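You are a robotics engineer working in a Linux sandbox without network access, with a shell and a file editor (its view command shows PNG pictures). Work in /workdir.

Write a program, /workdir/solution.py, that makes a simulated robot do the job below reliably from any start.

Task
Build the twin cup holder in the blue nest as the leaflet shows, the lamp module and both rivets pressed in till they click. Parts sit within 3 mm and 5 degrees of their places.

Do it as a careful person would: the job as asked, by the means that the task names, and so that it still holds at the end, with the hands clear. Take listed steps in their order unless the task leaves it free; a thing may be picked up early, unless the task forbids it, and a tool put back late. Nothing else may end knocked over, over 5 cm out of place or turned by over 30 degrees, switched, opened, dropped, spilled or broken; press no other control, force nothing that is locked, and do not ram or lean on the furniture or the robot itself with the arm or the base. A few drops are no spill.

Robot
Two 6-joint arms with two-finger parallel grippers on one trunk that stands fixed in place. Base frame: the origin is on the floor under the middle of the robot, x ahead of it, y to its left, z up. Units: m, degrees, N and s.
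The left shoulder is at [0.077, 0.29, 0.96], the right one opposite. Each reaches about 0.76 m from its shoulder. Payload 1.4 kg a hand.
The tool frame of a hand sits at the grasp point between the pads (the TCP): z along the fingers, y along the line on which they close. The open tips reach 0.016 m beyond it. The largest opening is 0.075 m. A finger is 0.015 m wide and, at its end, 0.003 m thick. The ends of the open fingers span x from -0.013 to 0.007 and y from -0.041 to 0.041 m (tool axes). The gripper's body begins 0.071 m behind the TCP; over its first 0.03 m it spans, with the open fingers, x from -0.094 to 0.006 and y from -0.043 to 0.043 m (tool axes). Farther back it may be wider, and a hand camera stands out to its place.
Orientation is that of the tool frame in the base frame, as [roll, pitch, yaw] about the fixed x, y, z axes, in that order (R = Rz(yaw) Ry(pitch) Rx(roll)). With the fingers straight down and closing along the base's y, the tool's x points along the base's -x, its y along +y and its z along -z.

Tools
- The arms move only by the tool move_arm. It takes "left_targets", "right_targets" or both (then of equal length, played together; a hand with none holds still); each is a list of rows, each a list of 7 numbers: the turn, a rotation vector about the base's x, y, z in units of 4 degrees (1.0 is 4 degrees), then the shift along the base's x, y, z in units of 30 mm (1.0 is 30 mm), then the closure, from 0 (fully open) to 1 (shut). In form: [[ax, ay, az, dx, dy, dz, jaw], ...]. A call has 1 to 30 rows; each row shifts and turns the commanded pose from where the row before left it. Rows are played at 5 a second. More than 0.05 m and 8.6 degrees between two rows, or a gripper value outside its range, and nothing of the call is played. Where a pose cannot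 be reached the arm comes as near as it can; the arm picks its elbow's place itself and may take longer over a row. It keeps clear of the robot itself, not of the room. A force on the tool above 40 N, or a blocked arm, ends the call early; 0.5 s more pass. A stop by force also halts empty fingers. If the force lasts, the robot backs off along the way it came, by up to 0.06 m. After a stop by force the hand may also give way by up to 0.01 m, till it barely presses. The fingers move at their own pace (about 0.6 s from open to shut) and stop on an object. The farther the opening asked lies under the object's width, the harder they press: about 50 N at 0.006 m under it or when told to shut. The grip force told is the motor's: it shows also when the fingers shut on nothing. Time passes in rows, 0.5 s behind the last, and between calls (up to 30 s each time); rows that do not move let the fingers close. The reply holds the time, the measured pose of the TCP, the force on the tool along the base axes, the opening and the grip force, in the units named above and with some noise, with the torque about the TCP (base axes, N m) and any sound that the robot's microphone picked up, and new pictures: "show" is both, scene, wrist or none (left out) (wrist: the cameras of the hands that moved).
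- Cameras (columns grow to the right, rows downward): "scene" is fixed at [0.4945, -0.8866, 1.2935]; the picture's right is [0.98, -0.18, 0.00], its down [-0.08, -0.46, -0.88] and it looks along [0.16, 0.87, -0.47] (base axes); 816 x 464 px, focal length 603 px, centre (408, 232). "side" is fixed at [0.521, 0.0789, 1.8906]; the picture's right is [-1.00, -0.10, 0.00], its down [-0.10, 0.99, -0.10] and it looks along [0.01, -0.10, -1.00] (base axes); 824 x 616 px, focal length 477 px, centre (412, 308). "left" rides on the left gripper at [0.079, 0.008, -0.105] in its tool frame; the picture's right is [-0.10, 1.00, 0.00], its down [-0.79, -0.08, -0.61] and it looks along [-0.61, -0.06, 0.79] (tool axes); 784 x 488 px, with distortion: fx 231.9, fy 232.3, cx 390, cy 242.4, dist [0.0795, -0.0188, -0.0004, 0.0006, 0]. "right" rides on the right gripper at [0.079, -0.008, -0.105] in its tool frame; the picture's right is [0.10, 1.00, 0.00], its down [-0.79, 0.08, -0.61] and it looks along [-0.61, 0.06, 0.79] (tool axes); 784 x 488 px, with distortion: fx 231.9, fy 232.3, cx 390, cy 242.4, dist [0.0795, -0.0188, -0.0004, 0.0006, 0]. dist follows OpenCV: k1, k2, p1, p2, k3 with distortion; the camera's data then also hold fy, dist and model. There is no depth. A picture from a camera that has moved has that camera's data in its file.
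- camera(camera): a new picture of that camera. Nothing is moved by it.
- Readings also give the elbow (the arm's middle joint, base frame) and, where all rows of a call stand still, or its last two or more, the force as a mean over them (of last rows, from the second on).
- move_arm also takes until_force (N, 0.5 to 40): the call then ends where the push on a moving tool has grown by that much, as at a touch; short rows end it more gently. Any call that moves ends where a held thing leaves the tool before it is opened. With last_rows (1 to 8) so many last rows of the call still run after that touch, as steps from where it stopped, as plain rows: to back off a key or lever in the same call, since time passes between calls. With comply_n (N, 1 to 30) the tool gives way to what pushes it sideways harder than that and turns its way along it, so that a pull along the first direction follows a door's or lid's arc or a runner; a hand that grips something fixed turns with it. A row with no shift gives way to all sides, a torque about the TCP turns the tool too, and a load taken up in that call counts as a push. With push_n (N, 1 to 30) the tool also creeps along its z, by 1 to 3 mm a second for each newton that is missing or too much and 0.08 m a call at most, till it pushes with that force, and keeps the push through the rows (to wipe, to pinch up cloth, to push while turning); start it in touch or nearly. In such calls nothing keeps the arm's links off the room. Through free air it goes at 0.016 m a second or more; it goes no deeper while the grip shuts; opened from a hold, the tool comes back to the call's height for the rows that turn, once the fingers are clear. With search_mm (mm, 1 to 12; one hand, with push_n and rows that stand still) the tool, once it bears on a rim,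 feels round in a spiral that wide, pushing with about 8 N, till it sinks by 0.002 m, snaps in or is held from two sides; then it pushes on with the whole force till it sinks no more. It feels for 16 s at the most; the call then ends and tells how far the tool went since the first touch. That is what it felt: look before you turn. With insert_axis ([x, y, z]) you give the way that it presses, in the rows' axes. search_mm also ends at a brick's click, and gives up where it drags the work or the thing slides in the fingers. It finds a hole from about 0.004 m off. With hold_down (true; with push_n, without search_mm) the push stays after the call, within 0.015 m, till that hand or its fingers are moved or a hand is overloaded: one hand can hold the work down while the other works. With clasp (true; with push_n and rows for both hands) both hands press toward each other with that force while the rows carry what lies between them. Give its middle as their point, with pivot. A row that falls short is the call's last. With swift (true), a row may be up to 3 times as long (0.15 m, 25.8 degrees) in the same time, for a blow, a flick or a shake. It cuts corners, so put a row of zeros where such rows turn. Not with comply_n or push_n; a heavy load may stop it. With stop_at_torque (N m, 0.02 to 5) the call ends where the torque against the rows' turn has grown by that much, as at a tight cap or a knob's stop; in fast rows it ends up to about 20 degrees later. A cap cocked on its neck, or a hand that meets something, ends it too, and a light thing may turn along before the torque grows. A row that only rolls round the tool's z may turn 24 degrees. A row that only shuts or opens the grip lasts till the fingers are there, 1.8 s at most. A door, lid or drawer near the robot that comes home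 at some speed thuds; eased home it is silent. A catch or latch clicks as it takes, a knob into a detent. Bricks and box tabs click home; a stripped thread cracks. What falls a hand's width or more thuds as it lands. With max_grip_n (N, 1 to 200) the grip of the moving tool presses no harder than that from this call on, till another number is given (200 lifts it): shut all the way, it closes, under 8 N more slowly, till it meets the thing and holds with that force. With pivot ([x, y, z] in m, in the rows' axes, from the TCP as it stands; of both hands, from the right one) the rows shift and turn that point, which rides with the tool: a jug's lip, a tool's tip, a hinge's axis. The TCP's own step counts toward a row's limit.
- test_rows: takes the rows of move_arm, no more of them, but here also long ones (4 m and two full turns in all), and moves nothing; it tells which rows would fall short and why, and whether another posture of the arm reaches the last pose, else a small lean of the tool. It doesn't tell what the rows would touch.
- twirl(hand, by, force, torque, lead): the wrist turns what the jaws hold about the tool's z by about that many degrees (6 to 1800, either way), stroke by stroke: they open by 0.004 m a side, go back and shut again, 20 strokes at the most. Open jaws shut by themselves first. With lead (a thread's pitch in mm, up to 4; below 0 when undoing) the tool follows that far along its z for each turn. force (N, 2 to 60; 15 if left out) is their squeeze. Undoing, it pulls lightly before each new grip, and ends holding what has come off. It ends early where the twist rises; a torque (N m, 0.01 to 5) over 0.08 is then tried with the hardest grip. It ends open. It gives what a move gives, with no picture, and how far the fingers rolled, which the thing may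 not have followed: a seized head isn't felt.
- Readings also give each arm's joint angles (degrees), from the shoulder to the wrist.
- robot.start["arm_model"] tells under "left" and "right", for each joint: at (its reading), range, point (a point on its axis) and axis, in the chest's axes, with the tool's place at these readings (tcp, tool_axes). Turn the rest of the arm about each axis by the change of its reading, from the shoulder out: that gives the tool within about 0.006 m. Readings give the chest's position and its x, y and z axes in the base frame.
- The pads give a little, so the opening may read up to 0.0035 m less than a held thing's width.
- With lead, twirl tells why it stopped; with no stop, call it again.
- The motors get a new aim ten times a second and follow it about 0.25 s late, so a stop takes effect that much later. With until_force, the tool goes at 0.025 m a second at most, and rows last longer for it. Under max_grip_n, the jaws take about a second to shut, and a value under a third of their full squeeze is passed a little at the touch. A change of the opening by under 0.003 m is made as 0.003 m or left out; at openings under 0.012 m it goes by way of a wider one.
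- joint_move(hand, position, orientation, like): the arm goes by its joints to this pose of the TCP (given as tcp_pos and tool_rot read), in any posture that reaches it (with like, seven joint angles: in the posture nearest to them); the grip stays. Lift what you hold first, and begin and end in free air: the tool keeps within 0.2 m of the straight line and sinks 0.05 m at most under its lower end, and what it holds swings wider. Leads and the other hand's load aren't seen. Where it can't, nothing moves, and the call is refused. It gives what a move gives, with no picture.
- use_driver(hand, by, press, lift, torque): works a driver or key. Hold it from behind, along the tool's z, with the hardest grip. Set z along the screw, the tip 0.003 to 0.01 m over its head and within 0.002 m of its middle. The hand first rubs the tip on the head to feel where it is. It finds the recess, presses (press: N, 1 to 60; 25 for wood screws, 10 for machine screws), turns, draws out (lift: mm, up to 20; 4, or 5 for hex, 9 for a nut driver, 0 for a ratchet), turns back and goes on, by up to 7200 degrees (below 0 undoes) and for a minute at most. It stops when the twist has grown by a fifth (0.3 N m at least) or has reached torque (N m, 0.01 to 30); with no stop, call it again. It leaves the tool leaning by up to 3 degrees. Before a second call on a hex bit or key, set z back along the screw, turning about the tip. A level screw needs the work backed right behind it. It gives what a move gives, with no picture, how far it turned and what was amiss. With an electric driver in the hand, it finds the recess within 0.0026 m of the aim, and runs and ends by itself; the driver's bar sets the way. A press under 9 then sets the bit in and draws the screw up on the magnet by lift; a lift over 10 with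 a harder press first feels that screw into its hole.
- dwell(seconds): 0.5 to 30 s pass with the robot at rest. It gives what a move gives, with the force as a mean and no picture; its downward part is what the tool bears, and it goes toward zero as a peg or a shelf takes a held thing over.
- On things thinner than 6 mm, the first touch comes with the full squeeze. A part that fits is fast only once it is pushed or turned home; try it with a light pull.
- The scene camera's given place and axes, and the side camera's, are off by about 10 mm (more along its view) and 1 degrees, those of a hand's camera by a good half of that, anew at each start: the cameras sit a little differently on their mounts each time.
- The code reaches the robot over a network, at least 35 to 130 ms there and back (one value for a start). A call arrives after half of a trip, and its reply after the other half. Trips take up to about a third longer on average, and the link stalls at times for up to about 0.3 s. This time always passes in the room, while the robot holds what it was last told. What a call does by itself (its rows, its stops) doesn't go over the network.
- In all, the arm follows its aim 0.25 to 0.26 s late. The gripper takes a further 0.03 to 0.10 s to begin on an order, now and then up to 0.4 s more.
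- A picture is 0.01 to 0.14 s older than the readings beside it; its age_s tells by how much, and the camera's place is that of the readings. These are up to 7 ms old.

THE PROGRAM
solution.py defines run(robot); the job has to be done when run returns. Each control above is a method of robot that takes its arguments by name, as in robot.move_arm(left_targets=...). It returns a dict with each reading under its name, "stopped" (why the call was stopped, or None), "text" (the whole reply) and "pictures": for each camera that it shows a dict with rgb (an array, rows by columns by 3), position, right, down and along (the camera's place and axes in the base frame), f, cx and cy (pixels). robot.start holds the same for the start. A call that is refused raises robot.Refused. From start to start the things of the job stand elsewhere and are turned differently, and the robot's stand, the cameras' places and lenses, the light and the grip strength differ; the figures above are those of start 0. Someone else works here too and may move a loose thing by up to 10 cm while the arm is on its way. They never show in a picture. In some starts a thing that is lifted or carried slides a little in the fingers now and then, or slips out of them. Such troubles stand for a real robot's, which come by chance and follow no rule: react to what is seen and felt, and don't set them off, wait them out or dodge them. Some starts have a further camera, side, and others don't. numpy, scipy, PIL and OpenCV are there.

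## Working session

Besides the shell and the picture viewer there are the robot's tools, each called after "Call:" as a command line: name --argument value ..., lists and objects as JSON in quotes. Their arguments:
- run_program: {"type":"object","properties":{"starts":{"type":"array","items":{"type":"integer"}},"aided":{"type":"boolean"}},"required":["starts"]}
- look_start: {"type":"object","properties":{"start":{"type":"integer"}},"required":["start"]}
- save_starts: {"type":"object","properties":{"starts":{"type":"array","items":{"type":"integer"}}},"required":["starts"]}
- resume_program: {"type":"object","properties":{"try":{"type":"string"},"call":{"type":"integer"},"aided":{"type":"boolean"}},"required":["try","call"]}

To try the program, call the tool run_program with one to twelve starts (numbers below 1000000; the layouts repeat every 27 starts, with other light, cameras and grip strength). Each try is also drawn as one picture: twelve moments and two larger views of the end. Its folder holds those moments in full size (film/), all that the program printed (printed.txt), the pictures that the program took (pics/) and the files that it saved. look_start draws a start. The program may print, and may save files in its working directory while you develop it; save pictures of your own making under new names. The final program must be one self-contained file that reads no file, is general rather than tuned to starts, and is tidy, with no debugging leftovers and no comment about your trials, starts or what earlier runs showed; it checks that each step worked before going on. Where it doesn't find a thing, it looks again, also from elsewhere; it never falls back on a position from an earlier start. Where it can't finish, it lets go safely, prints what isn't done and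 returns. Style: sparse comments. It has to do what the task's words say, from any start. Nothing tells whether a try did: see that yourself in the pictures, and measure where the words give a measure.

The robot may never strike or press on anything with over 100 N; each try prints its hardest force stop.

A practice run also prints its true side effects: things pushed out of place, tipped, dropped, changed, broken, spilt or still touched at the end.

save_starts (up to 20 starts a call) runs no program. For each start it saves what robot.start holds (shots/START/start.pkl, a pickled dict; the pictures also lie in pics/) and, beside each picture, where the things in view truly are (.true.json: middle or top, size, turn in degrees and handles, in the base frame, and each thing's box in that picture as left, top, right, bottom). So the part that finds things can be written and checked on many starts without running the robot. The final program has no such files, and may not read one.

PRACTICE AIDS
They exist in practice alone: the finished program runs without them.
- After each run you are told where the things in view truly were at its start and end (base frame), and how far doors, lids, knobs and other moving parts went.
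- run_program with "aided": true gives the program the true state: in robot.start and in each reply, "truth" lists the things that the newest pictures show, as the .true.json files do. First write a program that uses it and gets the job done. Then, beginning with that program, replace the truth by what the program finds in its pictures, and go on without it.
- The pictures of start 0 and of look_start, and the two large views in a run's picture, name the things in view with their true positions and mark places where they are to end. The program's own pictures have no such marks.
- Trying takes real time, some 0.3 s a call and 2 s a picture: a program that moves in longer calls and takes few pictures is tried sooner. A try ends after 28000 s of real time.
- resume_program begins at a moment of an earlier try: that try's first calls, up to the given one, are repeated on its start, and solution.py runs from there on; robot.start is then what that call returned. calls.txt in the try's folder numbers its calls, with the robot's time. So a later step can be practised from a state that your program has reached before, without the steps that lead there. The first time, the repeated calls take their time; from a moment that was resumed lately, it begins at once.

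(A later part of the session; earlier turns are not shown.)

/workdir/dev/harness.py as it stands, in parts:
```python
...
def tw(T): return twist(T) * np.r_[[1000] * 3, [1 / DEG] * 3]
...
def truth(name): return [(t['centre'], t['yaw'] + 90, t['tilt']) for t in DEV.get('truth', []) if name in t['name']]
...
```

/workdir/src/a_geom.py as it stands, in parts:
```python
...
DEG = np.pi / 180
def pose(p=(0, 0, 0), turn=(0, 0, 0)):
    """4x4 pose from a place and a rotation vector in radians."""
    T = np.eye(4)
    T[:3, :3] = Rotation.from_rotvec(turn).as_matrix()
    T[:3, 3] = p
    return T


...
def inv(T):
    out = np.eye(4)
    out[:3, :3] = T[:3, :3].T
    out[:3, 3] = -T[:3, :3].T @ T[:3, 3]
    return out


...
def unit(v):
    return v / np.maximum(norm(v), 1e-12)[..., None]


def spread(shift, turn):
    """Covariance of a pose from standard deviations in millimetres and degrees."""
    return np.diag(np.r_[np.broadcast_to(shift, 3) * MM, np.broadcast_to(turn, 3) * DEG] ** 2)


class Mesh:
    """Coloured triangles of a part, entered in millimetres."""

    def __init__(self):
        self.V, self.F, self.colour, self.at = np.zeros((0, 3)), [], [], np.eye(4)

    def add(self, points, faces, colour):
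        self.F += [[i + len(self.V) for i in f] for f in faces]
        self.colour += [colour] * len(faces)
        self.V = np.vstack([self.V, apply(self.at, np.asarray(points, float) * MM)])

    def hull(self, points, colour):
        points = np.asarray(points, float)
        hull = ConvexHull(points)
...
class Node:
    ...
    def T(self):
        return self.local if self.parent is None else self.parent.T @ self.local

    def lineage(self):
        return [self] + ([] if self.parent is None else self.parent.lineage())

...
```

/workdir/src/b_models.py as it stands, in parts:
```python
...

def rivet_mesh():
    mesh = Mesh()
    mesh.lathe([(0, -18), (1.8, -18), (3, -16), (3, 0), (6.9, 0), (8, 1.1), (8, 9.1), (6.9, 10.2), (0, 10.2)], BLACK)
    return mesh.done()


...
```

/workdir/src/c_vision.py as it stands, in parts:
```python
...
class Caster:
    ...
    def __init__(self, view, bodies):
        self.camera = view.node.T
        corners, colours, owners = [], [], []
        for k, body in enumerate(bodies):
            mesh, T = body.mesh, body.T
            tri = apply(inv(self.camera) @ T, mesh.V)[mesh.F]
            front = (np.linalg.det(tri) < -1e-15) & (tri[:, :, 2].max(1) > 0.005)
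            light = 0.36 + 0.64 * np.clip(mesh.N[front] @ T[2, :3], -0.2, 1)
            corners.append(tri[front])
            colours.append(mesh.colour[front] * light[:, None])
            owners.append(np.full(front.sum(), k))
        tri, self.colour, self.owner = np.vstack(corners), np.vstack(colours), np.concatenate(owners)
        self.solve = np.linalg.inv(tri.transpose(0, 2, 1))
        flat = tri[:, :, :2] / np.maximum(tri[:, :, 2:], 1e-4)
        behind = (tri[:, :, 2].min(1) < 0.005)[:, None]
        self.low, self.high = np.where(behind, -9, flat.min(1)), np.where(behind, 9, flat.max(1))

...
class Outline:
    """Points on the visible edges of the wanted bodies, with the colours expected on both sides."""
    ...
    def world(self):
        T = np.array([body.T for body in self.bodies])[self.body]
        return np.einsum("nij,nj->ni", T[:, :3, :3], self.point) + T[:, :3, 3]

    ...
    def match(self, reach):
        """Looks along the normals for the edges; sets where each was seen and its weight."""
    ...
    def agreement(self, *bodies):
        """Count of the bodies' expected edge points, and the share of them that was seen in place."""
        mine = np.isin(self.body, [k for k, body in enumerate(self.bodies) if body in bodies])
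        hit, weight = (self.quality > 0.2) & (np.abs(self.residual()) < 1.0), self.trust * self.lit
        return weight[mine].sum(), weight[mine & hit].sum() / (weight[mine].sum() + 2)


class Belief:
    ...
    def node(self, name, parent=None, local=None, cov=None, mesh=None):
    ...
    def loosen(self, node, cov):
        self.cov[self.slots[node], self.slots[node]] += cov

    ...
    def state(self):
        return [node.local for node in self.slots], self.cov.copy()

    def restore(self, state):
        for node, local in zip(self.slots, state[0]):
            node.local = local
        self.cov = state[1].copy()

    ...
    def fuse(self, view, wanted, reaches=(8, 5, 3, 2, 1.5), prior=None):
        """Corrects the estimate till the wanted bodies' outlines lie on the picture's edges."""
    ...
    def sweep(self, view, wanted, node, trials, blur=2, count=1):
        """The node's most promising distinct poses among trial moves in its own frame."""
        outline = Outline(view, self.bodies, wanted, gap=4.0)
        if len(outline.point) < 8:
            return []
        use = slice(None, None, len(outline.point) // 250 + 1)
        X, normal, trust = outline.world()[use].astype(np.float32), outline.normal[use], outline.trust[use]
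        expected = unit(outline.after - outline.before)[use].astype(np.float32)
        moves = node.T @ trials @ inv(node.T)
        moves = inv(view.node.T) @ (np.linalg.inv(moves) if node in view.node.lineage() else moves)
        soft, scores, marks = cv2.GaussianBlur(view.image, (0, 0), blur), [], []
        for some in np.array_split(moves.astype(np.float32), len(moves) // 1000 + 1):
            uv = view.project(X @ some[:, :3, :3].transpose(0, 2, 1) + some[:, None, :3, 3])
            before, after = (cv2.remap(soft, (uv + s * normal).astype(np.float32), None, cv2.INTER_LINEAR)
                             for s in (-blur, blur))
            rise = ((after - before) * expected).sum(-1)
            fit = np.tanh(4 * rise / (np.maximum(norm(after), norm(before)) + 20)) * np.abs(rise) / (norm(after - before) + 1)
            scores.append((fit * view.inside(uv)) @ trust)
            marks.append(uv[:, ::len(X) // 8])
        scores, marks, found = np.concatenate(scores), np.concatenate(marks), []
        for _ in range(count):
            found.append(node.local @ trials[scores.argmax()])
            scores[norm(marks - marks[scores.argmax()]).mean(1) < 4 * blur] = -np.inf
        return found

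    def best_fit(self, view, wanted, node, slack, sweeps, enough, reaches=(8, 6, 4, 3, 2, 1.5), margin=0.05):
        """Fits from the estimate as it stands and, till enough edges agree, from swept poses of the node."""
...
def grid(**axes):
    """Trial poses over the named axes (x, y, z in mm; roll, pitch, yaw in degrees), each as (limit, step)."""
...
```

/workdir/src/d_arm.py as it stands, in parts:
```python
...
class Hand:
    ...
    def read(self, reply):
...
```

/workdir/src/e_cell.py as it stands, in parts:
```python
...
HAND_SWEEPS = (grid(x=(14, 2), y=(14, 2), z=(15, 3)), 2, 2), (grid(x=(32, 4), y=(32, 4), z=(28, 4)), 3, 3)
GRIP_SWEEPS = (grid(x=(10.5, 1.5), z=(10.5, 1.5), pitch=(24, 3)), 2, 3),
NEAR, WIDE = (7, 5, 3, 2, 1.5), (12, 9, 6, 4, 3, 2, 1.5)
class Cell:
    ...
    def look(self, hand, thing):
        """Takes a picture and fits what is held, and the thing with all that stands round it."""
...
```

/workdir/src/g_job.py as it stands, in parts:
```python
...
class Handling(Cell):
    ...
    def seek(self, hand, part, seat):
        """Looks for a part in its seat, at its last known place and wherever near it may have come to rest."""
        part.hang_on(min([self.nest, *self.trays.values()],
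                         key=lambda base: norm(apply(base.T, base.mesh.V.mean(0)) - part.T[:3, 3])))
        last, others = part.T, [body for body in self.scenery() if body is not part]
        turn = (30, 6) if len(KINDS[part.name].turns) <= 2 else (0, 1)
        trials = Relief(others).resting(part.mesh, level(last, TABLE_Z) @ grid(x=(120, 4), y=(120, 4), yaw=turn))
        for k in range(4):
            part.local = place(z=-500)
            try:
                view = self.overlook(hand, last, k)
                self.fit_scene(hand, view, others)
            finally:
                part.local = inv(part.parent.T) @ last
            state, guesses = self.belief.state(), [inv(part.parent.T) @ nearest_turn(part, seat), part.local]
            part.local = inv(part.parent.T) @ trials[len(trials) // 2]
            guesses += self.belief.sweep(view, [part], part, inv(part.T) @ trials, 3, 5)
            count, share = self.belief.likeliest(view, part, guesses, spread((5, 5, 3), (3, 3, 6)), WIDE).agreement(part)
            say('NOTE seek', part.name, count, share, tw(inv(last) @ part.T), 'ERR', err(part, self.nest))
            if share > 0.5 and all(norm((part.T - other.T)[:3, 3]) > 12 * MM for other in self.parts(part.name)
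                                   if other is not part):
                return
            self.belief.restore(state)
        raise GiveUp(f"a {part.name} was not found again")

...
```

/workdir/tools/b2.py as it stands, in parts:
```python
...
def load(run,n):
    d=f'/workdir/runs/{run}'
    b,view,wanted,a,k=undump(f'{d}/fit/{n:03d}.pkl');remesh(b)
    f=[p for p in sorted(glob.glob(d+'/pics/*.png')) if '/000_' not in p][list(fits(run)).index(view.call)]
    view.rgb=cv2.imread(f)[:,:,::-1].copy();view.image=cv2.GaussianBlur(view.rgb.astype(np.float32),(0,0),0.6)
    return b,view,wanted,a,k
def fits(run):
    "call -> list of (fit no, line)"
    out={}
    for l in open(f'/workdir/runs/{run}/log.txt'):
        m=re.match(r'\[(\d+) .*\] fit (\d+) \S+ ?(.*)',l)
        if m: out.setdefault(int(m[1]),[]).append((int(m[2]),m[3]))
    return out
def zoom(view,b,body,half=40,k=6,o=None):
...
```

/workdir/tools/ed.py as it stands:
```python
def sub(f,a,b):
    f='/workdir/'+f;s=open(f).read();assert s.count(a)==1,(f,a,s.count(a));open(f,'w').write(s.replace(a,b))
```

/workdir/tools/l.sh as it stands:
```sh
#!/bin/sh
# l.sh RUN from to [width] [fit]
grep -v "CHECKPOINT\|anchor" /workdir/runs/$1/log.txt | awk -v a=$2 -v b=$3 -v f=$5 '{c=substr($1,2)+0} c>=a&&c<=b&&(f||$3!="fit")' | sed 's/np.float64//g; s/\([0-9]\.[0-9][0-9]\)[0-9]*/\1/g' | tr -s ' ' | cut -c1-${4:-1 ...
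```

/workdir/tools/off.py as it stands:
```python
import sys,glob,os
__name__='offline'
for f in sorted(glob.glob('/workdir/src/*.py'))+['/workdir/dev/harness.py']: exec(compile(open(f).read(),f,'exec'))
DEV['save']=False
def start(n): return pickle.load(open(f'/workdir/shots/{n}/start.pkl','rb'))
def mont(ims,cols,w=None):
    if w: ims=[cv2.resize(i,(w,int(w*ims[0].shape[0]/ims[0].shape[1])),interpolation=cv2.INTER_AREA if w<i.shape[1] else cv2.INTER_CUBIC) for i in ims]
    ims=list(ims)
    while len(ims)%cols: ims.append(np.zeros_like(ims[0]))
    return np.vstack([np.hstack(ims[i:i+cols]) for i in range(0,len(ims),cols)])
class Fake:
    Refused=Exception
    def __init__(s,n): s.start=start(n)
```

```bash
cd /workdir && tools/l.sh 028_start4 223 227 190 1 | grep fit; cat > /tmp/v.py <<'E'
exec(open('/workdir/tools/b2.py').read())
ims=[]
for run,calls in (('028_start4',(223,224,227,230,261)),('028_start4',(208,209,210,211,212))):
    F=fits(run)
    for c in calls:
        if c not in F: continue
        b,view,wanted,a,k=load(run,F[c][-1][0])
        held=[x for x in b.bodies if x.name=='rivet' and x.parent.name=='grip']
        if not held: continue
        ims.append(zoom(view,b,held[0],30,5))
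cv2.imwrite('/tmp/a.png',mont(ims,5)[:,:,::-1])
E
python3 /tmp/v.py
```

```text
[223 541s] fit 181 0.1s rivet:43/0.10/0.1
[223 541s] fit 182 0.1s rivet:37/0.27/6.9
[223 541s] fit 183 0.1s rivet:47/0.51/10.1
[223 541s] fit 184 0.1s rivet:31/0.14/3.3
[223 541s] fit 185 0.6s nest:198/0.24/2.8 mat:39/0.95/2.8 ring:55/0.78/2.7 rivet:30/0.80/2.9 finger:17/0.72/2.8 finger:17/0.67/2.7 housing:92/0.73/2.8 mat:52/0.83/2.8 ring:60/0.71/2.6 finger
[224 544s] fit 186 0.1s rivet:42/0.52/0.3
[224 544s] fit 187 0.5s nest:197/0.40/0.3 mat:32/0.91/0.3 ring:54/0.88/0.2 rivet:28/0.91/0.2 finger:18/0.64/0.2 finger:15/0.86/0.2 housing:119/0.68/0.3 mat:47/0.79/0.3 ring:58/0.70/0.2 finge
[225 547s] fit 188 0.1s rivet:41/0.54/0.1
[225 547s] fit 189 0.4s nest:205/0.43/0.2 mat:34/0.91/0.2 ring:52/0.83/0.2 rivet:23/0.92/0.2 finger:18/0.69/0.2 finger:15/0.70/0.2 housing:111/0.70/0.2 mat:52/0.84/0.2 ring:59/0.70/0.2 finge
[226 550s] fit 190 0.0s rivet:42/0.53/0.1
[226 550s] fit 191 0.4s nest:206/0.47/0.2 mat:36/0.87/0.3 ring:54/0.85/0.2 rivet:27/0.87/0.2 finger:18/0.70/0.3 finger:15/0.74/0.2 housing:121/0.66/0.2 mat:52/0.87/0.2 ring:59/0.67/0.2 finge
[227 553s] fit 192 0.1s rivet:45/0.52/0.1
[227 553s] fit 193 0.4s nest:204/0.42/0.1 mat:34/0.90/0.1 ring:54/0.84/0.1 rivet:28/0.89/0.1 finger:18/0.68/0.1 finger:14/0.76/0.1 housing:115/0.70/0.1 mat:51/0.82/0.1 ring:58/0.68/0.1 finge
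```

View /tmp/a.png

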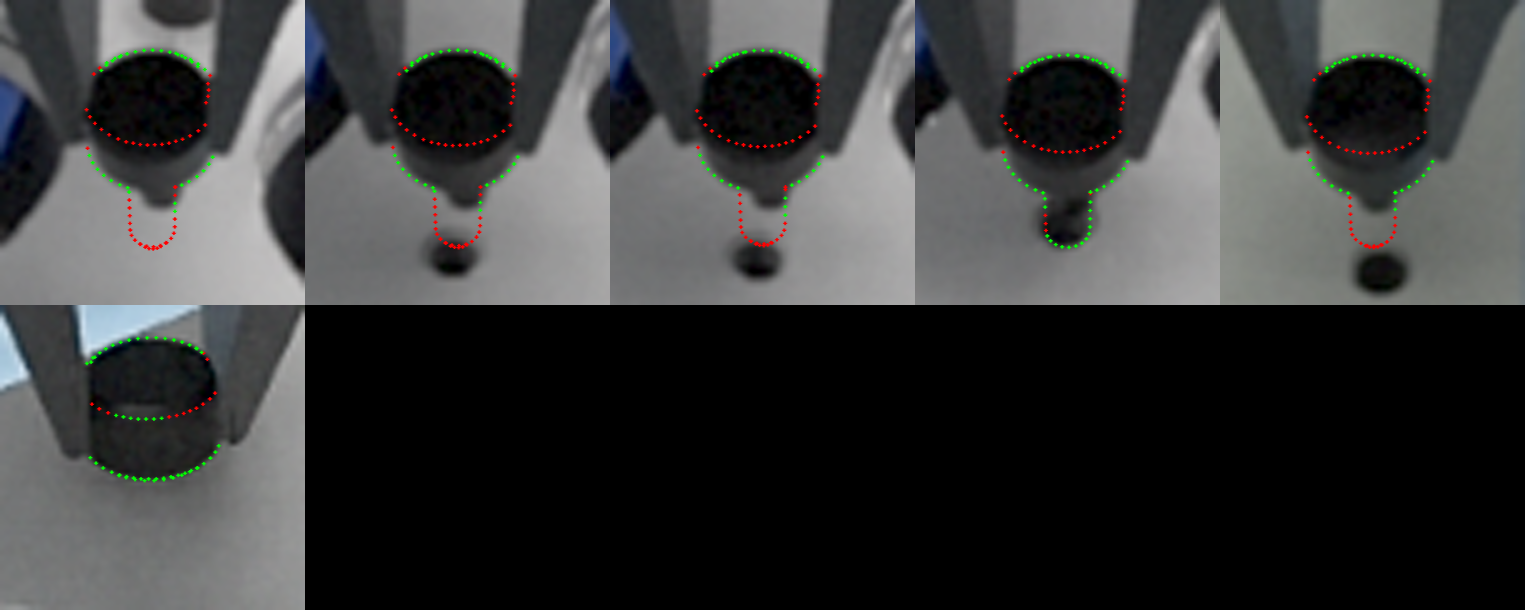

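```bash
cd /workdir && tools/l.sh 028_start20 47 62 190; echo; tools/l.sh 028_start22 192 212 170 | grep -v "place miss"; echo; tools/l.sh 028_start24 183 199 170 | grep -v "place miss"; echo; tools/l.sh 028_start21 268 295 130 | grep -v "haul"; tools/l.sh 028_start21 5 16 130
```

```text
[48 117s] RESULT mat [-0.36 -0.79 -0.13 -0.29 -0.6 0.78] 32.49 0.90
[48 117s] INSTALL mat right 4.25 (22.5, 0, 9, 0, 14) 34 0.0 0.0
[51 126s] fetch miss 34.46 [ 0.23 0.81 0.31 -0.53 0.47 0.39]
[52 129s] LOST mat
[55 136s] NOTE seek mat 113.73 0.96 [-30.62 -3.91 0.88 -0.03 0.23 0.49] ERR [-0.7 -0.7 0.5 0. ]
[55 136s] INSTALL mat right 4.25 (22.5, 0, 9, 0, 14) 34 0.0 0.0
[57 143s] fetch miss 34.70 [ 0.25 0.61 0.59 -0.59 0.46 0.38]
[58 146s] fetch miss 1.54 [ 0.29 0.75 0.49 -0.49 0.56 0.42]
[59 148s] at part [ 0.32 0.1 -0.81 0.13 0.06 0.03]
[60 149s] gap 12.3
[62 157s] place miss 0.57 [-0.43 -0.45 58.1 0.04 0.03 -0.08] [ 0.27 0.73 0.46 -0.69 0.53 0.25] grip [-0.79 -0.05 1.55 -0.25 -0.43 -0.07] ERR [-1.5 0.4 1.6 1. ]

[192 482s] at part [ 1.16 0.35 1.62 0.17 0.2 -0.11]
[193 483s] gap 2.9
[197 497s] plunged [-0.35 1.25 3.8 0.34 -0.19 -0.16]
[198 498s] seen [-0.08 1.16 4.1 0.45 -0.12 -0.18] ERR [0.3 0.1 0.1 1. ]
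[201 507s] plunged [ 0.2 1.35 3.91 0.48 -0.42 -0.15]
[202 508s] seen [ 0.09 1.22 4.06 0.55 -0.38 -0.15] ERR [0.2 0.2 0.2 1. ]
[207 522s] plunged [-0.76 1.27 3.71 0.51 -0.16 -0.04]
[208 523s] seen [-0.69 1.29 3.89 0.56 -0.14 0. ] ERR [ 0.7 -0.4 0.3 1. ]
[210 528s] RESULT ring [-1.08 0.87 0.83 -0.55 0.34 0.02] 296.92 0.92
[210 528s] INSTALL plate right 5.00 (0, 0, -1.5, 0, 33) 40 0.0 0.0
[212 534s] fetch miss 38.61 [ 0.3 1.22 0.19 -0.52 0.55 0.6 ]

[187 455s] plunged [-0.61 2.48 7.22 0.82 -0.05 -0.18]
[188 456s] seen [-0.47 2.61 7.66 0.95 -0.18 -0.1 ] ERR [-0.7 -0.2 0.7 2. ]
[192 467s] plunged [-0.27 2.03 6.12 0.53 -0.13 -0.05]
[193 468s] seen [-0.33 2. 7.15 0.68 -0.21 -0.03] ERR [-1.4 0.4 0.2 2. ]
[196 477s] plunged [-1.78 1.59 2.64 0.52 -0.11 0.2 ]
[197 478s] seen [-1.81 1.48 2.44 0.53 -0.04 0.2 ] ERR [-1. -0.3 -0.1 1. ]
[199 482s] RESULT ring [-1.73 1.17 0.68 -0.24 0.17 0.14] 303.31 0.88
[199 482s] INSTALL plate right 5.43 (0, 0, 0.5, 0, 33) 43 0.0 0.0

[268 660s] fetch miss 1.47 [ 0.31 0.71 0.45 -0.56 0.61 0.61]
[269 664s] down [-18.33 -2.7 -2.73 -0.14 -0.02 -0.28]
[270 666s] contact [-1.14 -0.43 -2.31 -0.55 0.32 -0.42] [-5.9 -4.3 2. ]
[290 697s] nest at [690.73 36.29 740. 0. 0. 16.73]
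[290 697s] GIVEUP GiveUp('the nest is not back in its place')
[6 11s] nest left 5.37 (-5, 0, 9, 0, 25.5) 43 [440. 14.73 740. 0. 0. 0. ]
[9 21s] NOTE jump [ 53.66 25.11 -50.02 -1.85 0.96 1.63]
[9 21s] LOST nest
[12 33s] nest at [698.52 -42.37 740. 0. 0. -1.56]
[12 33s] nest right 9.99 (-5, 0, 9, 12, 25.5) 52 [440. 14.73 740. 0. 0. 0. ]
[15 44s] fetch miss 33.01 [ 0.37 1.13 0.18 -0.55 0.71 0.39]
[16 48s] fetch miss 0.82 [ 0.4 1.17 0.01 -0.34 0.81 0.49]
```

```bash
cd /workdir && cat > tools/held.py <<'E'
import re,glob,sys,numpy as np,collections
S=collections.defaultdict(list)
for d in sorted(glob.glob('/workdir/runs/'+sys.argv[1])):
    held=None;last=None
    for l in open(d+'/log.txt'):
        m=re.match(r'\[(\d+) (\d+)s\] (.*)',l)
        if not m: continue
        c,t=int(m[1]),m[3]
        k=re.match(r'INSTALL (\w+)',t)
        if k: name=k[1];held=None
        if t.startswith('gap') and c>22: held=name;n=0
        if t.startswith('RESULT'): held=None
        k=re.match(r'fit \d+ \S+ (\w+):(\d+)/([\d.]+)/([\d.]+)$',t)
        if k and held==k[1] and c!=last:
            last=c;S[held,n>0].append((float(k[3]),d.split('/')[-1],c));n+=1
for k in sorted(S):
    v=sorted(S[k]);print(k,len(v),np.percentile([x[0] for x in v],[5,25,50,90]).round(2),[f'{a}:{b[4:]}:{c}' for a,b,c in v[:4]])
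E
python3 tools/held.py '028*'
```

```text
('finger', False) 72 [0.59 0.69 0.74 0.82] ['0.56:start8:107', '0.58:start20:73', '0.58:start26:129', '0.58:start4:114']
('finger', True) 212 [0.53 0.65 0.71 0.78] ['0.38:start24:131', '0.41:start20:105', '0.41:start22:152', '0.42:start4:104']
('housing', False) 12 [0.5  0.74 0.78 0.82] ['0.38:start20:30', '0.59:start26:39', '0.71:start12:33', '0.75:start24:31']
('housing', True) 48 [0.71 0.79 0.81 0.87] ['0.67:start26:40', '0.68:start26:41', '0.69:start26:42', '0.76:start11:28']
('lamp', False) 12 [0.61 0.68 0.72 0.86] ['0.56:start11:147', '0.65:start25:150', '0.68:start16:151', '0.68:start21:163']
('lamp', True) 45 [0.51 0.62 0.67 0.82] ['0.39:start8:155', '0.51:start21:164', '0.51:start8:150', '0.52:start21:167']
('mat', False) 24 [0.58 0.76 0.79 0.84] ['0.48:start20:43', '0.58:start17:41', '0.61:start26:52', '0.7:start11:38']
('mat', True) 44 [0.55 0.78 0.82 0.84] ['0.44:start21:76', '0.51:start12:65', '0.55:start20:44', '0.55:start8:51']
('plate', False) 12 [0.44 0.8  0.82 0.85] ['0.07:start12:198', '0.75:start21:204', '0.77:start8:190', '0.81:start11:195']
('plate', True) 36 [0.83 0.85 0.88 0.91] ['0.8:start8:191', '0.83:start21:206', '0.83:start22:220', '0.84:start11:197']
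('ring', False) 24 [0.71 0.73 0.77 0.82] ['0.53:start26:171', '0.71:start12:183', '0.72:start11:167', '0.72:start24:170']
('ring', True) 94 [0.73 0.77 0.8  0.87] ['0.72:start21:194', '0.72:start21:196', '0.72:start8:179', '0.73:start12:184']
('rivet', False) 26 [0.41 0.68 0.8  0.88] ['0.1:start4:223', '0.36:start4:307', '0.56:start22:231', '0.61:start20:210']
('rivet', True) 139 [0.52 0.57 0.8  0.88] ['0.42:start4:308', '0.5:start4:272', '0.51:start26:235', '0.51:start26:240']
```

```bash
cd /workdir && tools/l.sh 028_start21 264 295 130 ; tools/l.sh 028_start4 360 390 130 | grep -v "fetch"; python3 - <<'E'
import json
for r,a in (('028_start21',266),):
  for l in open(f'/workdir/runs/{r}/truth.txt'):
    c,t=json.loads(l)
    if c>=a: print(c,[(x['centre'],x['yaw']+90) for x in t if 'nest' in x['name']])
E
```

```text
[264 646s] nest at [523.57 17.25 740. 0. 0. 6.94]
[266 654s] fetch miss 108.77 [ 0.3 0.73 0.49 -0.71 0.6 0.54]
[267 657s] fetch miss 41.35 [ 0.29 0.73 0.45 -0.58 0.55 0.57]
[268 660s] fetch miss 1.47 [ 0.31 0.71 0.45 -0.56 0.61 0.61]
[269 664s] down [-18.33 -2.7 -2.73 -0.14 -0.02 -0.28]
[270 666s] contact [-1.14 -0.43 -2.31 -0.55 0.32 -0.42] [-5.9 -4.3 2. ]
[271 668s] haul 3.79 6 0 [-1.34 7.88 1.94] [-3.6 2. 0.4]
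[272 669s] haul 12.24 5.18 0.58 [9.83 8.64 1.57] [-12.8 -4.6 3.3]
[273 670s] haul 20.63 5.61 1.05 [10.17 9.43 1.52] [-11.7 -2.9 4.6]
[274 672s] haul 29.59 6.04 1.50 [ 9.99 10.69 0.64] [-15.1 -6.3 2.7]
[275 673s] haul 38.85 6.40 1.70 [ 9.54 10.31 0.39] [-9.9 -0.7 2.8]
[276 675s] haul 48.73 6.73 1.81 [ 9.18 11.14 -0.14] [-14.2 -3.1 2.3]
[277 676s] haul 58.20 6.99 1.77 [ 9.67 11.36 -0.29] [-13.6 -4.5 3.6]
[278 678s] haul 68.36 7.29 1.68 [ 8.85 11.05 -0.14] [-14.1 -4.5 2.5]
[279 679s] haul 78.90 7.51 1.64 [ 8.33 10.73 0.59] [-19.1 -5.1 5.3]
[280 680s] haul 90.00 7.69 1.82 [ 7.55 10.15 -0.18] [-12.3 -2.7 0.8]
[281 682s] haul 102.38 7.79 1.77 [ 7.23 13.21 0.14] [-17.5 -6.2 3.3]
[282 683s] haul 113.65 7.75 1.81 [ 7.78 11.38 -0.32] [-15.3 -4.2 2.3]
[283 685s] haul 126.35 7.84 1.71 [ 7.26 14.29 -0.52] [-15.2 -4.6 1.3]
[284 686s] haul 139.64 7.75 1.56 [ 7.06 15.54 -0.45] [-15.5 -3.3 1.9]
[285 688s] haul 153.56 7.60 1.42 [ 6.1 14.7 -0.48] [-16.5 -5.3 3. ]
[286 689s] haul 168.07 7.37 1.27 [ 6.34 17.24 -0.67] [-16.6 -4.9 2.3]
[287 690s] haul 196.75 7.07 1.07 [-6.22 24.29 -8.8 ] [-13.2 -4.9 3.3]
[290 697s] nest at [690.73 36.29 740. 0. 0. 16.73]
[290 697s] GIVEUP GiveUp('the nest is not back in its place')
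[364 873s] down [-14.96 0.32 -1.01 -0.13 0.17 -0.02]
[365 875s] contact [-1.54 0.33 -2.46 0.19 0.69 -0.69] [-4.8 3.2 2. ]
[366 876s] haul 1.11 6 0 [-0.49 -4.6 1.09] [-6.7 1.9 0.5]
[367 877s] haul 7.69 5.50 0.32 [ 9.32 -5.86 2.43] [-10.4 0.5 1.8]
[368 879s] haul 13.88 6.15 1.05 [ 9.82 -6.68 1.92] [-12.2 3.3 2.6]
[369 880s] haul 23.91 6.85 1.63 [ 5.95 -6.75 0.07] [-10. 3.1 2.4]
[370 882s] haul 32.76 7.08 1.65 [ 7.59 -9.95 1.32] [-14. 5.9 3.4]
[371 883s] haul 44.12 7.46 2.04 [ 4.68 -7.25 -1.15] [-11.2 3.2 -1.2]
[372 884s] haul 55.44 7.54 1.70 [ 4.96 -8.99 -0.97] [-11.7 3.2 1.9]
[373 886s] haul 65.63 7.62 1.41 [ 6.18 -9.55 0.88] [-10.9 0.2 0.9]
[374 887s] haul 77.06 7.84 1.67 [ 4.79 -8.62 -0.05] [-13.7 4.3 1.4]
[375 889s] haul 87.54 7.91 1.66 [ 5.89 -9.63 0. ] [-13.2 3.7 1.6]
[376 890s] haul 99.64 8.09 1.66 [ 4.35 -10.3 -0.69] [-13.8 3.9 2.7]
[377 891s] haul 111.85 8.08 1.45 [ 4.18 -9.79 -0.54] [-12.7 3.8 3.1]
[378 893s] haul 122.90 8.05 1.29 [ 5.36 -9.96 1.1 ] [-14. 2.8 0.8]
[379 894s] haul 135.24 8.17 1.62 [ 4.05 -9.83 -1.72] [-14.3 2.9 2. ]
[380 896s] haul 147.87 8.13 1.10 [ 3.72 -9.66 -0.47] [-19.5 7.1 5.3]
[381 897s] haul 160.08 8.05 0.96 [ 4.37 -11.15 0.22] [-13.9 2.4 1.8]
[382 898s] haul 167.81 8.03 1.03 [ 3.95 -9.51 -1.63] [-14.5 4.3 2.4]
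[385 904s] nest at [598.67 -22.25 740. 0. 0. -7.31]
266 [([0.531, 0.017, 0.749], 7.0)]
267 [([0.531, 0.017, 0.749], 7.0)]
268 [([0.531, 0.017, 0.749], 7.0)]
269 [([0.531, 0.017, 0.749], 7.0)]
270 [([0.531, 0.017, 0.749], 7.0)]
271 [([0.531, 0.017, 0.749], 7.0)]
272 [([0.537, 0.018, 0.749], 7.0)]
273 [([0.544, 0.018, 0.749], 6.0)]
274 [([0.551, 0.019, 0.749], 6.0)]
275 [([0.56, 0.02, 0.749], 6.0)]
276 [([0.568, 0.021, 0.749], 6.0)]
277 [([0.577, 0.021, 0.749], 5.0)]
278 [([0.587, 0.022, 0.749], 5.0)]
279 [([0.597, 0.023, 0.749], 5.0)]
280 [([0.608, 0.024, 0.749], 5.0)]
281 [([0.619, 0.025, 0.749], 5.0)]
282 [([0.63, 0.026, 0.749], 5.0)]
283 [([0.642, 0.027, 0.749], 6.0)]
284 [([0.654, 0.028, 0.749], 6.0)]
285 [([0.667, 0.03, 0.749], 8.0)]
286 [([0.679, 0.031, 0.749], 10.0)]
287 [([0.699, 0.036, 0.749], 16.0)]
288 [([0.699, 0.036, 0.749], 16.0)]
289 [([0.699, 0.036, 0.749], 16.0)]
290 [([0.699, 0.036, 0.749], 16.0)]
291 [([0.699, 0.036, 0.749], 16.0)]
```

View /workdir/runs/028_start21/film.png

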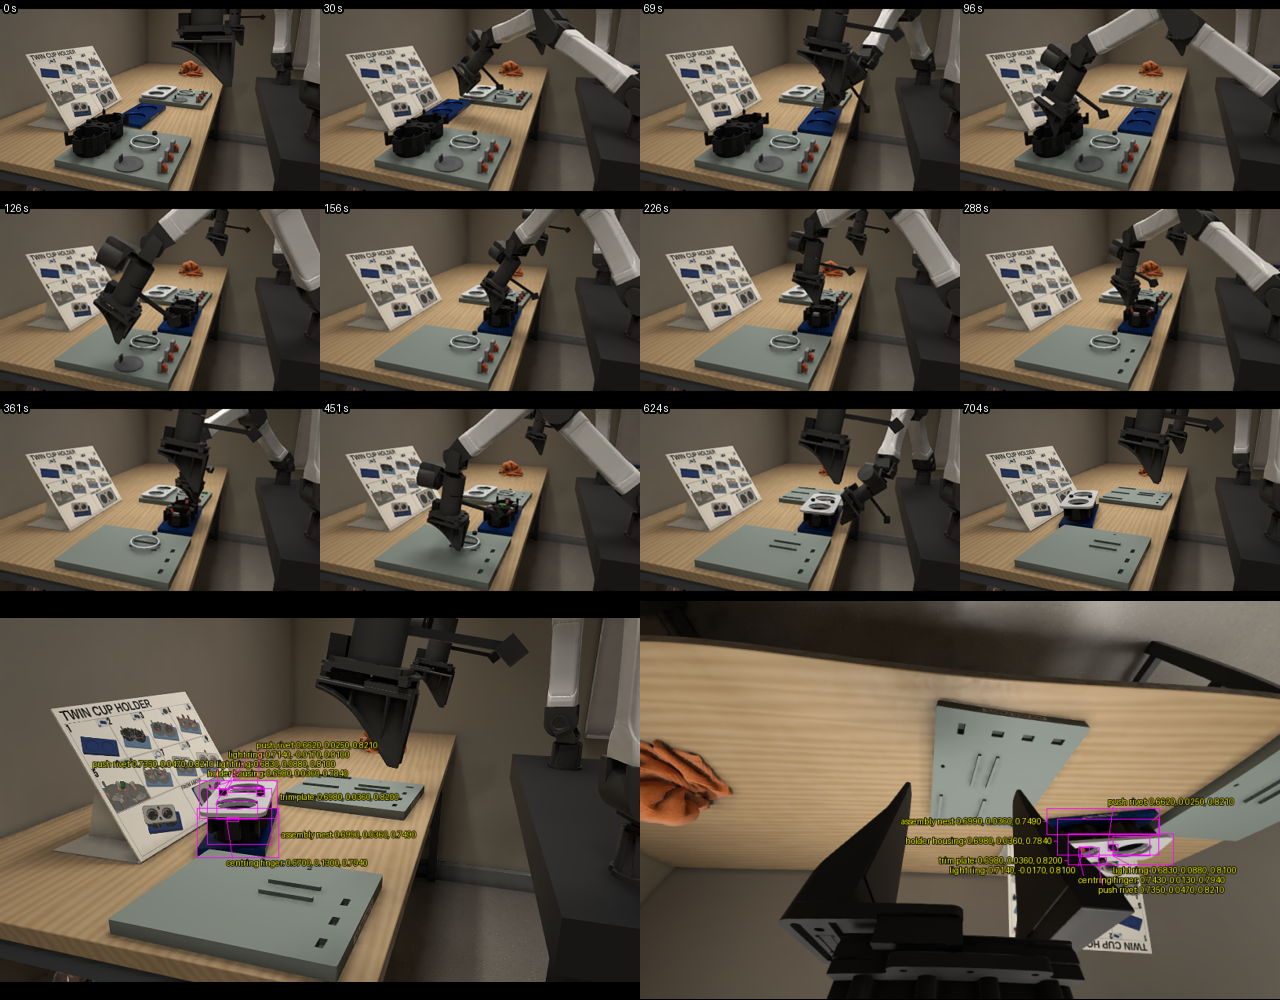

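```bash
cd /workdir && cat > tools/slides.py <<'E'
import re,glob,sys,numpy as np,collections
tot=collections.Counter()
for d in sorted(glob.glob('/workdir/runs/'+sys.argv[1])):
    out=[];name='nest';prev=None
    for l in open(d+'/log.txt'):
        m=re.match(r'\[(\d+) (\d+)s\] (.*)',l)
        if not m: continue
        c,t=m[1],m[3]
        k=re.match(r'INSTALL (\w+) (\w+)',t)
        if k: name=k[1];prev=np.zeros(4)
        if t.startswith('gap'): tot[name]+=1
        if 'left the tool' in t and t.startswith('STOP'): out.append(f'{c}:{name}:DROP')
        if t.startswith('LOST') and 'nest' not in t: out.append(f'{c}:{t[:20]}')
        k=re.search(r'place miss.*grip \[(.*?)\](?: ERR \[(.*?)\])?',t)
        if k:
            g=np.array(k[1].split(),float);e=np.array((k[2] or '0 0 0 0').split(),float)
            v=np.array([g[0],g[2],g[4],e[3] if len(e)>3 else 0])
            if (np.abs(v-prev)>[2,2.5,3.5,4]).any(): out.append(f'{c}:{name}:{v.round(1)}')
            prev=v
    if out: print(d.split('/')[-1],' '.join(out[:8]))
print(tot)
E
python3 tools/slides.py '02[1-8]*'
```

```text
021_start4 54:LOST mat
021_start7 37:LOST housing
022_start11 88:finger:[-4.7 -2.6  9.5  0. ] 92:LOST housing 103:LOST housing 111:LOST housing 122:LOST housing 136:LOST housing 145:LOST housing 153:LOST housing
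022_start12 112:LOST finger
022_start13 152:LOST finger 168:LOST housing
022_start14 102:LOST finger 112:LOST finger 117:LOST finger 122:LOST finger 127:LOST finger 132:LOST finger 137:LOST finger
022_start3 107:finger:[  4.    1.9 -10.2   0. ] 117:LOST finger
022_start4 136:finger:[ 2.9  3.2 -1.7  0. ] 142:LOST housing
023_start16 199:plate:DROP 209:LOST plate
023_start17 29:housing:DROP 34:housing:[10.2 10.7  0.2  0. ] 35:housing:[17.8 23.2  0.7  0. ] 54:LOST mat
023_start19 29:housing:[ 2.2 -0.7 -1.3  0. ]
023_start20 186:plate:DROP 197:LOST plate
023_start21 24:nest:DROP 243:plate:[-4.7 -5.   0.4  0. ]
023_start22 163:LOST finger 168:LOST finger 173:LOST finger 182:LOST finger 187:LOST finger 193:LOST finger 198:LOST finger 204:LOST finger
023_start23 238:LOST rivet
023_start24 233:LOST rivet
024_start11 46:plate:[ 0.2  5.9 -4.1  0. ]
024_start20 29:LOST housing 53:plate:DROP 53:LOST plate 66:plate:[-5.9  5.3  1.8  0. ]
026_start16 39:housing:DROP 39:LOST housing
028_start12 199:plate:[3.3 4.  0.3 0. ]
028_start20 31:housing:[ 2.2  0.1 -0.3  2. ] 52:LOST mat
028_start4 224:rivet:[ 1.   2.2 -0.9 16. ] 297:LOST rivet 308:rivet:[-5.00e-01 -1.00e-01  3.00e-01  1.79e+02] 330:LOST rivet 335:LOST rivet
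Counter({'finger': 189, 'mat': 67, 'nest': 50, 'housing': 50, 'ring': 50, 'rivet': 48, 'plate': 33, 'lamp': 25})
```

```bash
cd /workdir && python3 - <<'E'
exec(open('tools/ed.py').read())
sub('src/c_vision.py','''        outline = Outline(view, self.bodies, wanted, gap=4.0)
        if len(outline.point) < 8:
            return []
        use = slice(None, None, len(outline.point) // 250 + 1)
        X, normal, trust = outline.world()[use].astype(np.float32), outline.normal[use], outline.trust[use]
        expected = unit(outline.after - outline.before)[use].astype(np.float32)
        moves = node.T @ trials @ inv(node.T)
        moves = inv(view.node.T) @ (np.linalg.inv(moves) if node in view.node.lineage() else moves)
''','''        local, middle = node.local, trials[len(trials) // 2]
        node.local = local @ middle
        outline = Outline(view, self.bodies, wanted, gap=4.0)
        use = slice(None, None, len(outline.point) // 250 + 1)
        X, normal, trust = outline.world()[use].astype(np.float32), outline.normal[use], outline.trust[use]
        expected = unit(outline.after - outline.before)[use].astype(np.float32)
        moves = node.T @ inv(middle) @ trials @ inv(node.T)
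        moves = inv(view.node.T) @ (np.linalg.inv(moves) if node in view.node.lineage() else moves)
        node.local = local
        if len(X) < 8:
            return []
''')
sub('src/c_vision.py','found.append(node.local @ trials[scores.argmax()])','found.append(local @ trials[scores.argmax()])')
sub('src/g_job.py','''            part.local = inv(part.parent.T) @ trials[len(trials) // 2]
''','')
sub('src/e_cell.py','GRIP_SWEEPS = (grid(x=(10.5, 1.5), z=(10.5, 1.5), pitch=(24, 3)), 2, 3),',
'''GRIP_SWEEPS = [(pose(turn=(0, pitch * DEG, 0)) @ grid(x=(12, 1), z=(12, 1), pitch=(3, 3)), 2, 1)
               for pitch in (0, -9, 9, -18, 18, -27, 27)]''')
E
cat > tools/ht.py <<'E'
exec(open('/workdir/tools/b2.py').read())
# held-part multistart statistics
res=[]
for d in sorted(glob.glob('/workdir/runs/'+sys.argv[1])):
    run=d.split('/')[-1];F=fits(run)
    for c,L in F.items():
        m=re.match(r'(\w+):(\d+)/([\d.]+)/([\d.]+)$',L[0][1])
        if not m or float(m[3])>float(sys.argv[2]): continue
        if run=='028_start4' and c>230: continue
        b,view,wanted,a,k=load(run,L[0][0])
        if wanted[0].parent is None or wanted[0].parent.name!='grip': continue
        g=wanted[0].parent;st=b.state();g0=g.local
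        base=b.fuse(view,wanted,(4,3,2,1.5)).agreement(*wanted)[1];b.restore(st)
        t=time.time()
        o=b.best_fit(view,wanted,g,spread((4,0.3,4),(1,10,1)),GRIP_SWEEPS,2,(4,3,2,1.5),0.0)
        n,s=o.agreement(*wanted)
        print(run,c,m[1],'%.2f -> %.2f n=%d'%(base,s,n),tw(inv(g0)@g.local)[[0,2,4]].round(1),'%.1fs'%(time.time()-t),flush=True)
E
python3 tools/ht.py '028*' 0.6 > /tmp/ht.txt; wc -l /tmp/ht.txt; awk '{print $6-$4, $0}' /tmp/ht.txt | sort -rn | head -40
```

```text
720 /tmp/ht.txt
0.78 028_start12 198 plate 0.07 -> 0.85 n=774 [3.3 4.  0.3] 2.2s
0.43 028_start20 30 housing 0.38 -> 0.81 n=799 [ 2.2  0.1 -0.2] 4.6s
0.4 028_start17 41 mat 0.17 -> 0.57 n=154 [ -8.4   5.1 -14. ] 2.0s
0.37 028_start22 234 rivet 0.54 -> 0.91 n=38 [-0.5  0.8 -0.9] 1.2s
0.35 028_start8 155 lamp 0.39 -> 0.74 n=19 [ 0.3 -0.5 -2.8] 1.2s
0.31 028_start20 44 mat 0.23 -> 0.54 n=108 [-6.  12.5 -3.5] 2.1s
0.3 028_start4 223 rivet 0.10 -> 0.40 n=32 [-5.3 -4.4  8.9] 1.2s
0.27 028_start12 157 lamp 0.56 -> 0.83 n=31 [ 0.4 -1.7 -3.2] 0.7s
0.25 028_start17 42 mat 0.33 -> 0.58 n=114 [-6.3 11.4 -6.5] 1.2s
0.24 028_start22 231 rivet 0.56 -> 0.80 n=39 [-0.9  0.7  0.6] 1.2s
0.23 028_start26 144 finger 0.51 -> 0.74 n=43 [-0.6 -1.9 -2. ] 0.9s
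0.22 028_start26 235 rivet 0.51 -> 0.73 n=21 [-6.3 -6.   4.6] 0.7s
0.22 028_start22 233 rivet 0.60 -> 0.82 n=40 [-0.4  0.7 -0.5] 1.2s
0.22 028_start12 132 finger 0.50 -> 0.72 n=16 [  2.7  -0.3 -18.1] 1.2s
0.21 028_start26 171 ring 0.53 -> 0.74 n=333 [-1.8  0.4 -0.2] 1.4s
0.2 028_start8 150 lamp 0.51 -> 0.71 n=21 [ 0.2  0.2 -2.9] 1.2s
0.19 028_start20 43 mat 0.23 -> 0.42 n=133 [-5.3 10.1 -3.3] 2.2s
0.17 028_start17 71 finger 0.54 -> 0.71 n=66 [ 0.6 -1.2 -0.7] 0.8s
0.16 028_start24 131 finger 0.38 -> 0.54 n=26 [-1.  -1.5  3.3] 1.3s
0.16 028_start17 43 mat 0.32 -> 0.48 n=114 [-5.6 11.8 -5.2] 1.2s
0.15 028_start8 112 finger 0.57 -> 0.72 n=31 [ 0.3 -0.6 -0.4] 1.1s
0.15 028_start8 107 finger 0.56 -> 0.71 n=64 [-0.8  1.2  0.4] 1.2s
0.15 028_start4 114 finger 0.58 -> 0.73 n=64 [ 0.   1.  -0.4] 1.6s
0.15 028_start26 39 housing 0.59 -> 0.74 n=816 [ 1.5 -1.8  0.2] 2.9s
0.15 028_start17 44 mat 0.35 -> 0.50 n=118 [-5.7 11.5 -5.5] 1.2s
0.14 028_start26 240 rivet 0.51 -> 0.65 n=22 [-6.6 -6.6  3.2] 0.7s
0.14 028_start21 142 finger 0.60 -> 0.74 n=47 [-0.2 -0.5  1.7] 1.3s
0.13 028_start4 104 finger 0.42 -> 0.55 n=53 [-0.4 -0.  -0.4] 1.4s
0.13 028_start24 83 finger 0.59 -> 0.72 n=89 [ 2.3 -1.7 -4.9] 1.5s
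0.13 028_start22 152 finger 0.41 -> 0.54 n=41 [-3.1 -3.2  3.4] 1.5s
0.13 028_start17 102 finger 0.48 -> 0.61 n=69 [ 3.7  2.1 -8.2] 1.4s
0.12 028_start26 81 finger 0.58 -> 0.70 n=55 [-0.1  0.1 -0.1] 0.8s
0.12 028_start22 103 finger 0.47 -> 0.59 n=49 [ 0.6 -0.6 -0.5] 1.4s
0.12 028_start11 150 lamp 0.58 -> 0.70 n=27 [-1.5  1.3 -4. ] 1.2s
0.11 028_start21 172 lamp 0.60 -> 0.71 n=11 [-0.9  0.1 -3.3] 0.7s
0.11 028_start12 77 finger 0.56 -> 0.67 n=76 [-0.2  0.2 -0.1] 1.3s
0.1 028_start26 105 finger 0.56 -> 0.66 n=79 [ 0.6 -1.   0.5] 0.9s
0.1 028_start21 167 lamp 0.52 -> 0.62 n=9 [-0.4 -0.5 -3. ] 0.8s
0.08 028_start4 141 finger 0.51 -> 0.59 n=35 [ 0.1 -0.2  0.5] 1.6s
0.07 028_start8 137 finger 0.45 -> 0.52 n=44 [-1.3 -1.9  1.9] 1.0s
```

```bash
cd /workdir && cat > /tmp/v.py <<'E'
exec(open('/workdir/tools/b2.py').read())
ims=[]
run='028_start4';F=fits(run)
for c in (223,226):
    b,view,wanted,a,k=load(run,F[223][0][0] if c==223 else F[c][0][0])
    g=wanted[0].parent;st=b.state();g0=g.local
    for trials,blur,count in GRIP_SWEEPS:
        b.restore(st)
        loc=b.sweep(view,wanted,g,trials,blur,count)[0]
        b.loosen(g,spread((4,0.3,4),(1,10,1)));g.local=loc
        im0=zoom(view,b,wanted[0],22,4)
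        o=b.fuse(view,wanted,(8,6,4,3,2,1.5),st)
        print(c,tw(inv(g0)@loc)[[0,2,4]].round(1),tw(inv(g0)@g.local).round(1),np.round(o.agreement(*wanted),2))
        ims.append(np.vstack([im0,zoom(view,b,wanted[0],22,4)]))
cv2.imwrite('/tmp/a.png',mont(ims,7)[:,:,::-1])
E
python3 /tmp/v.py
```

```text
[0 0s] fit 1 0.1s rivet:37/0.27/6.9
223 [ 0. -9.  3.] [-4.5 -0.3 -3.3  0.2  6.5 -0.1] [37.43  0.27]
[0 0s] fit 2 0.1s rivet:34/0.32/7.1
223 [-9.5  2.5 -6. ] [-6.6 -0.  -3.8  0.2 -4.7 -0. ] [34.96  0.32]
[0 0s] fit 3 0.1s rivet:35/0.36/8.7
223 [  1.4 -10.3   6. ] [-4.6 -0.2 -3.8  0.2  8.  -0.1] [35.97  0.36]
[0 0s] fit 4 0.1s rivet:35/0.34/6.5
223 [ -8.8   1.3 -15. ] [-6.5 -0.  -3.9  0.1 -4.7 -0. ] [35.94  0.34]
[0 0s] fit 5 0.1s rivet:32/0.40/8.2
223 [ 0.1 -9.5 15. ] [-5.3 -0.1 -4.4  0.   8.9 -0. ] [32.71  0.4 ]
[0 0s] fit 6 0.1s rivet:25/0.36/15.0
223 [-13.5   6.6 -24. ] [-6.8 -0.1 -4.8  0.1 -1.9 -0. ] [25.72  0.36]
[0 0s] fit 7 0.2s rivet:39/0.18/2.9
223 [-1.8  0.9 30. ] [-0.9 -0.1  0.1  0.   0.6 -0. ] [39.36  0.18]
[0 0s] fit 8 0.1s rivet:37/0.33/3.3
226 [-3. -8.  3.] [-5.1 -0.1 -5.   0.4  6.2 -0.1] [37.55  0.33]
[0 0s] fit 9 0.1s rivet:40/0.38/2.8
226 [-7.6 -3.2 -6. ] [-7.4  0.1 -5.9 -0.1 -3.4  0. ] [40.64  0.38]
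[0 0s] fit 10 0.1s rivet:32/0.42/0.5
226 [-6.4 -2.  12. ] [-4.6 -0.1 -2.5  0.6  1.6 -0.1] [32.04  0.42]
[0 0s] fit 11 0.1s rivet:40/0.36/1.8
226 [ -7.   -4.4 -15. ] [-7.4  0.1 -5.7 -0.2 -3.7  0. ] [40.74  0.36]
[0 0s] fit 12 0.2s rivet:46/0.60/3.2
226 [-6.   0.9 21. ] [-0.1  0.   0.2  0.1 -1.1 -0. ] [46.46  0.6 ]
[0 0s] fit 13 0.1s rivet:28/0.41/11.7
226 [-12.5   2.6 -24. ] [-8.2  0.  -6.3 -0.  -0.3  0. ] [28.86  0.41]
[0 0s] fit 14 0.1s rivet:39/0.27/6.6
226 [-1.8 -3.6 30. ] [-2.7  0.  -1.3 -0.  -3.7 -0. ] [39.54  0.27]
```

View /tmp/a.png

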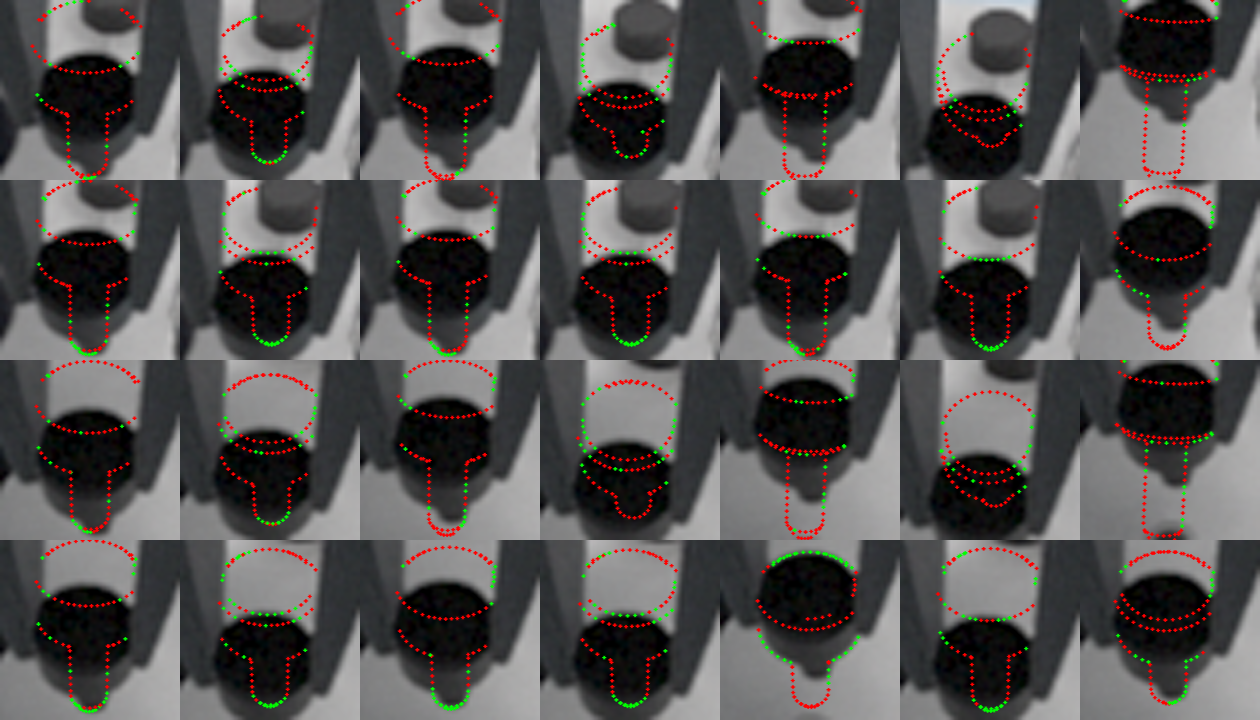

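```bash
cd /workdir && python3 - <<'E'
exec(open('tools/ed.py').read())
sub('src/a_geom.py','''    """Coloured triangles of a part, entered in millimetres."""

    def __init__(self):
        self.V, self.F, self.colour, self.at = np.zeros((0, 3)), [], [], np.eye(4)
''','''    """Coloured triangles of a part, entered in millimetres; `shade` is how much darker upright faces look."""

    def __init__(self, shade=0.64):
        self.V, self.F, self.colour, self.at, self.shade = np.zeros((0, 3)), [], [], np.eye(4), shade
''')
sub('src/c_vision.py','light = 0.36 + 0.64 * np.clip(mesh.N[front] @ T[2, :3], -0.2, 1)','light = 1 + mesh.shade * (np.clip(mesh.N[front] @ T[2, :3], -0.2, 1) - 1)')
sub('src/b_models.py','''def rivet_mesh():
    mesh = Mesh()
''','''def rivet_mesh():
    mesh = Mesh(shade=0)
''')
E
python3 /tmp/v.py | grep -v fit
```

```text
223 [-7. 11. -3.] [  0.9  -0.1   3.8   0.4 -17.   -0.1] [35.69  0.86]
223 [ 1.6 -9.9 -6. ] [-1.5 -0.3  1.1  0.5 -7.7 -0.1] [34.61  0.4 ]
223 [  1.4 -10.3   6. ] [-1.9 -0.2 -0.3  0.5 -4.2 -0.1] [28.64  0.48]
223 [-10.4   2.9 -15. ] [ -5.6  -0.   -2.1   0.  -10.4  -0. ] [13.89  0.39]
223 [ 0.6 -1.3 21. ] [ 1.1 -0.1  2.   0.   0.1 -0. ] [41.69  0.51]
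223 [  3.7 -11.6 -24. ] [-1.1 -0.2  0.3  0.5 -7.2 -0.1] [37.59  0.42]
223 [-8.  10.8 24. ] [ 1.2 -0.1  1.9  0.  -0.  -0. ] [43.54  0.53]
226 [-11.  12.   3.] [ -0.3   0.1   1.9   0.3 -15.8  -0. ] [36.35  0.9 ]
226 [-8.8 10.8 -6. ] [ -0.3   0.1   1.9   0.3 -15.7  -0. ] [36.16  0.91]
226 [-10.3  11.8   6. ] [ -0.3   0.1   1.8   0.4 -15.8  -0.1] [36.91  0.92]
226 [  0.5 -11.4 -15. ] [ -3.    0.1   0.2  -0.3 -23.1   0.1] [20.45  0.27]
226 [-5.7  1.9 18. ] [-0.1  0.   0.2  0.1 -1.5 -0. ] [39.63  0.65]
226 [ -0.    2.2 -24. ] [ -0.4   0.1   1.9   0.3 -15.8  -0.1] [34.85  0.88]
226 [-0.  -4.5 30. ] [-1.  -0.   1.2  0.  -0.7 -0. ] [41.91  0.42]
```

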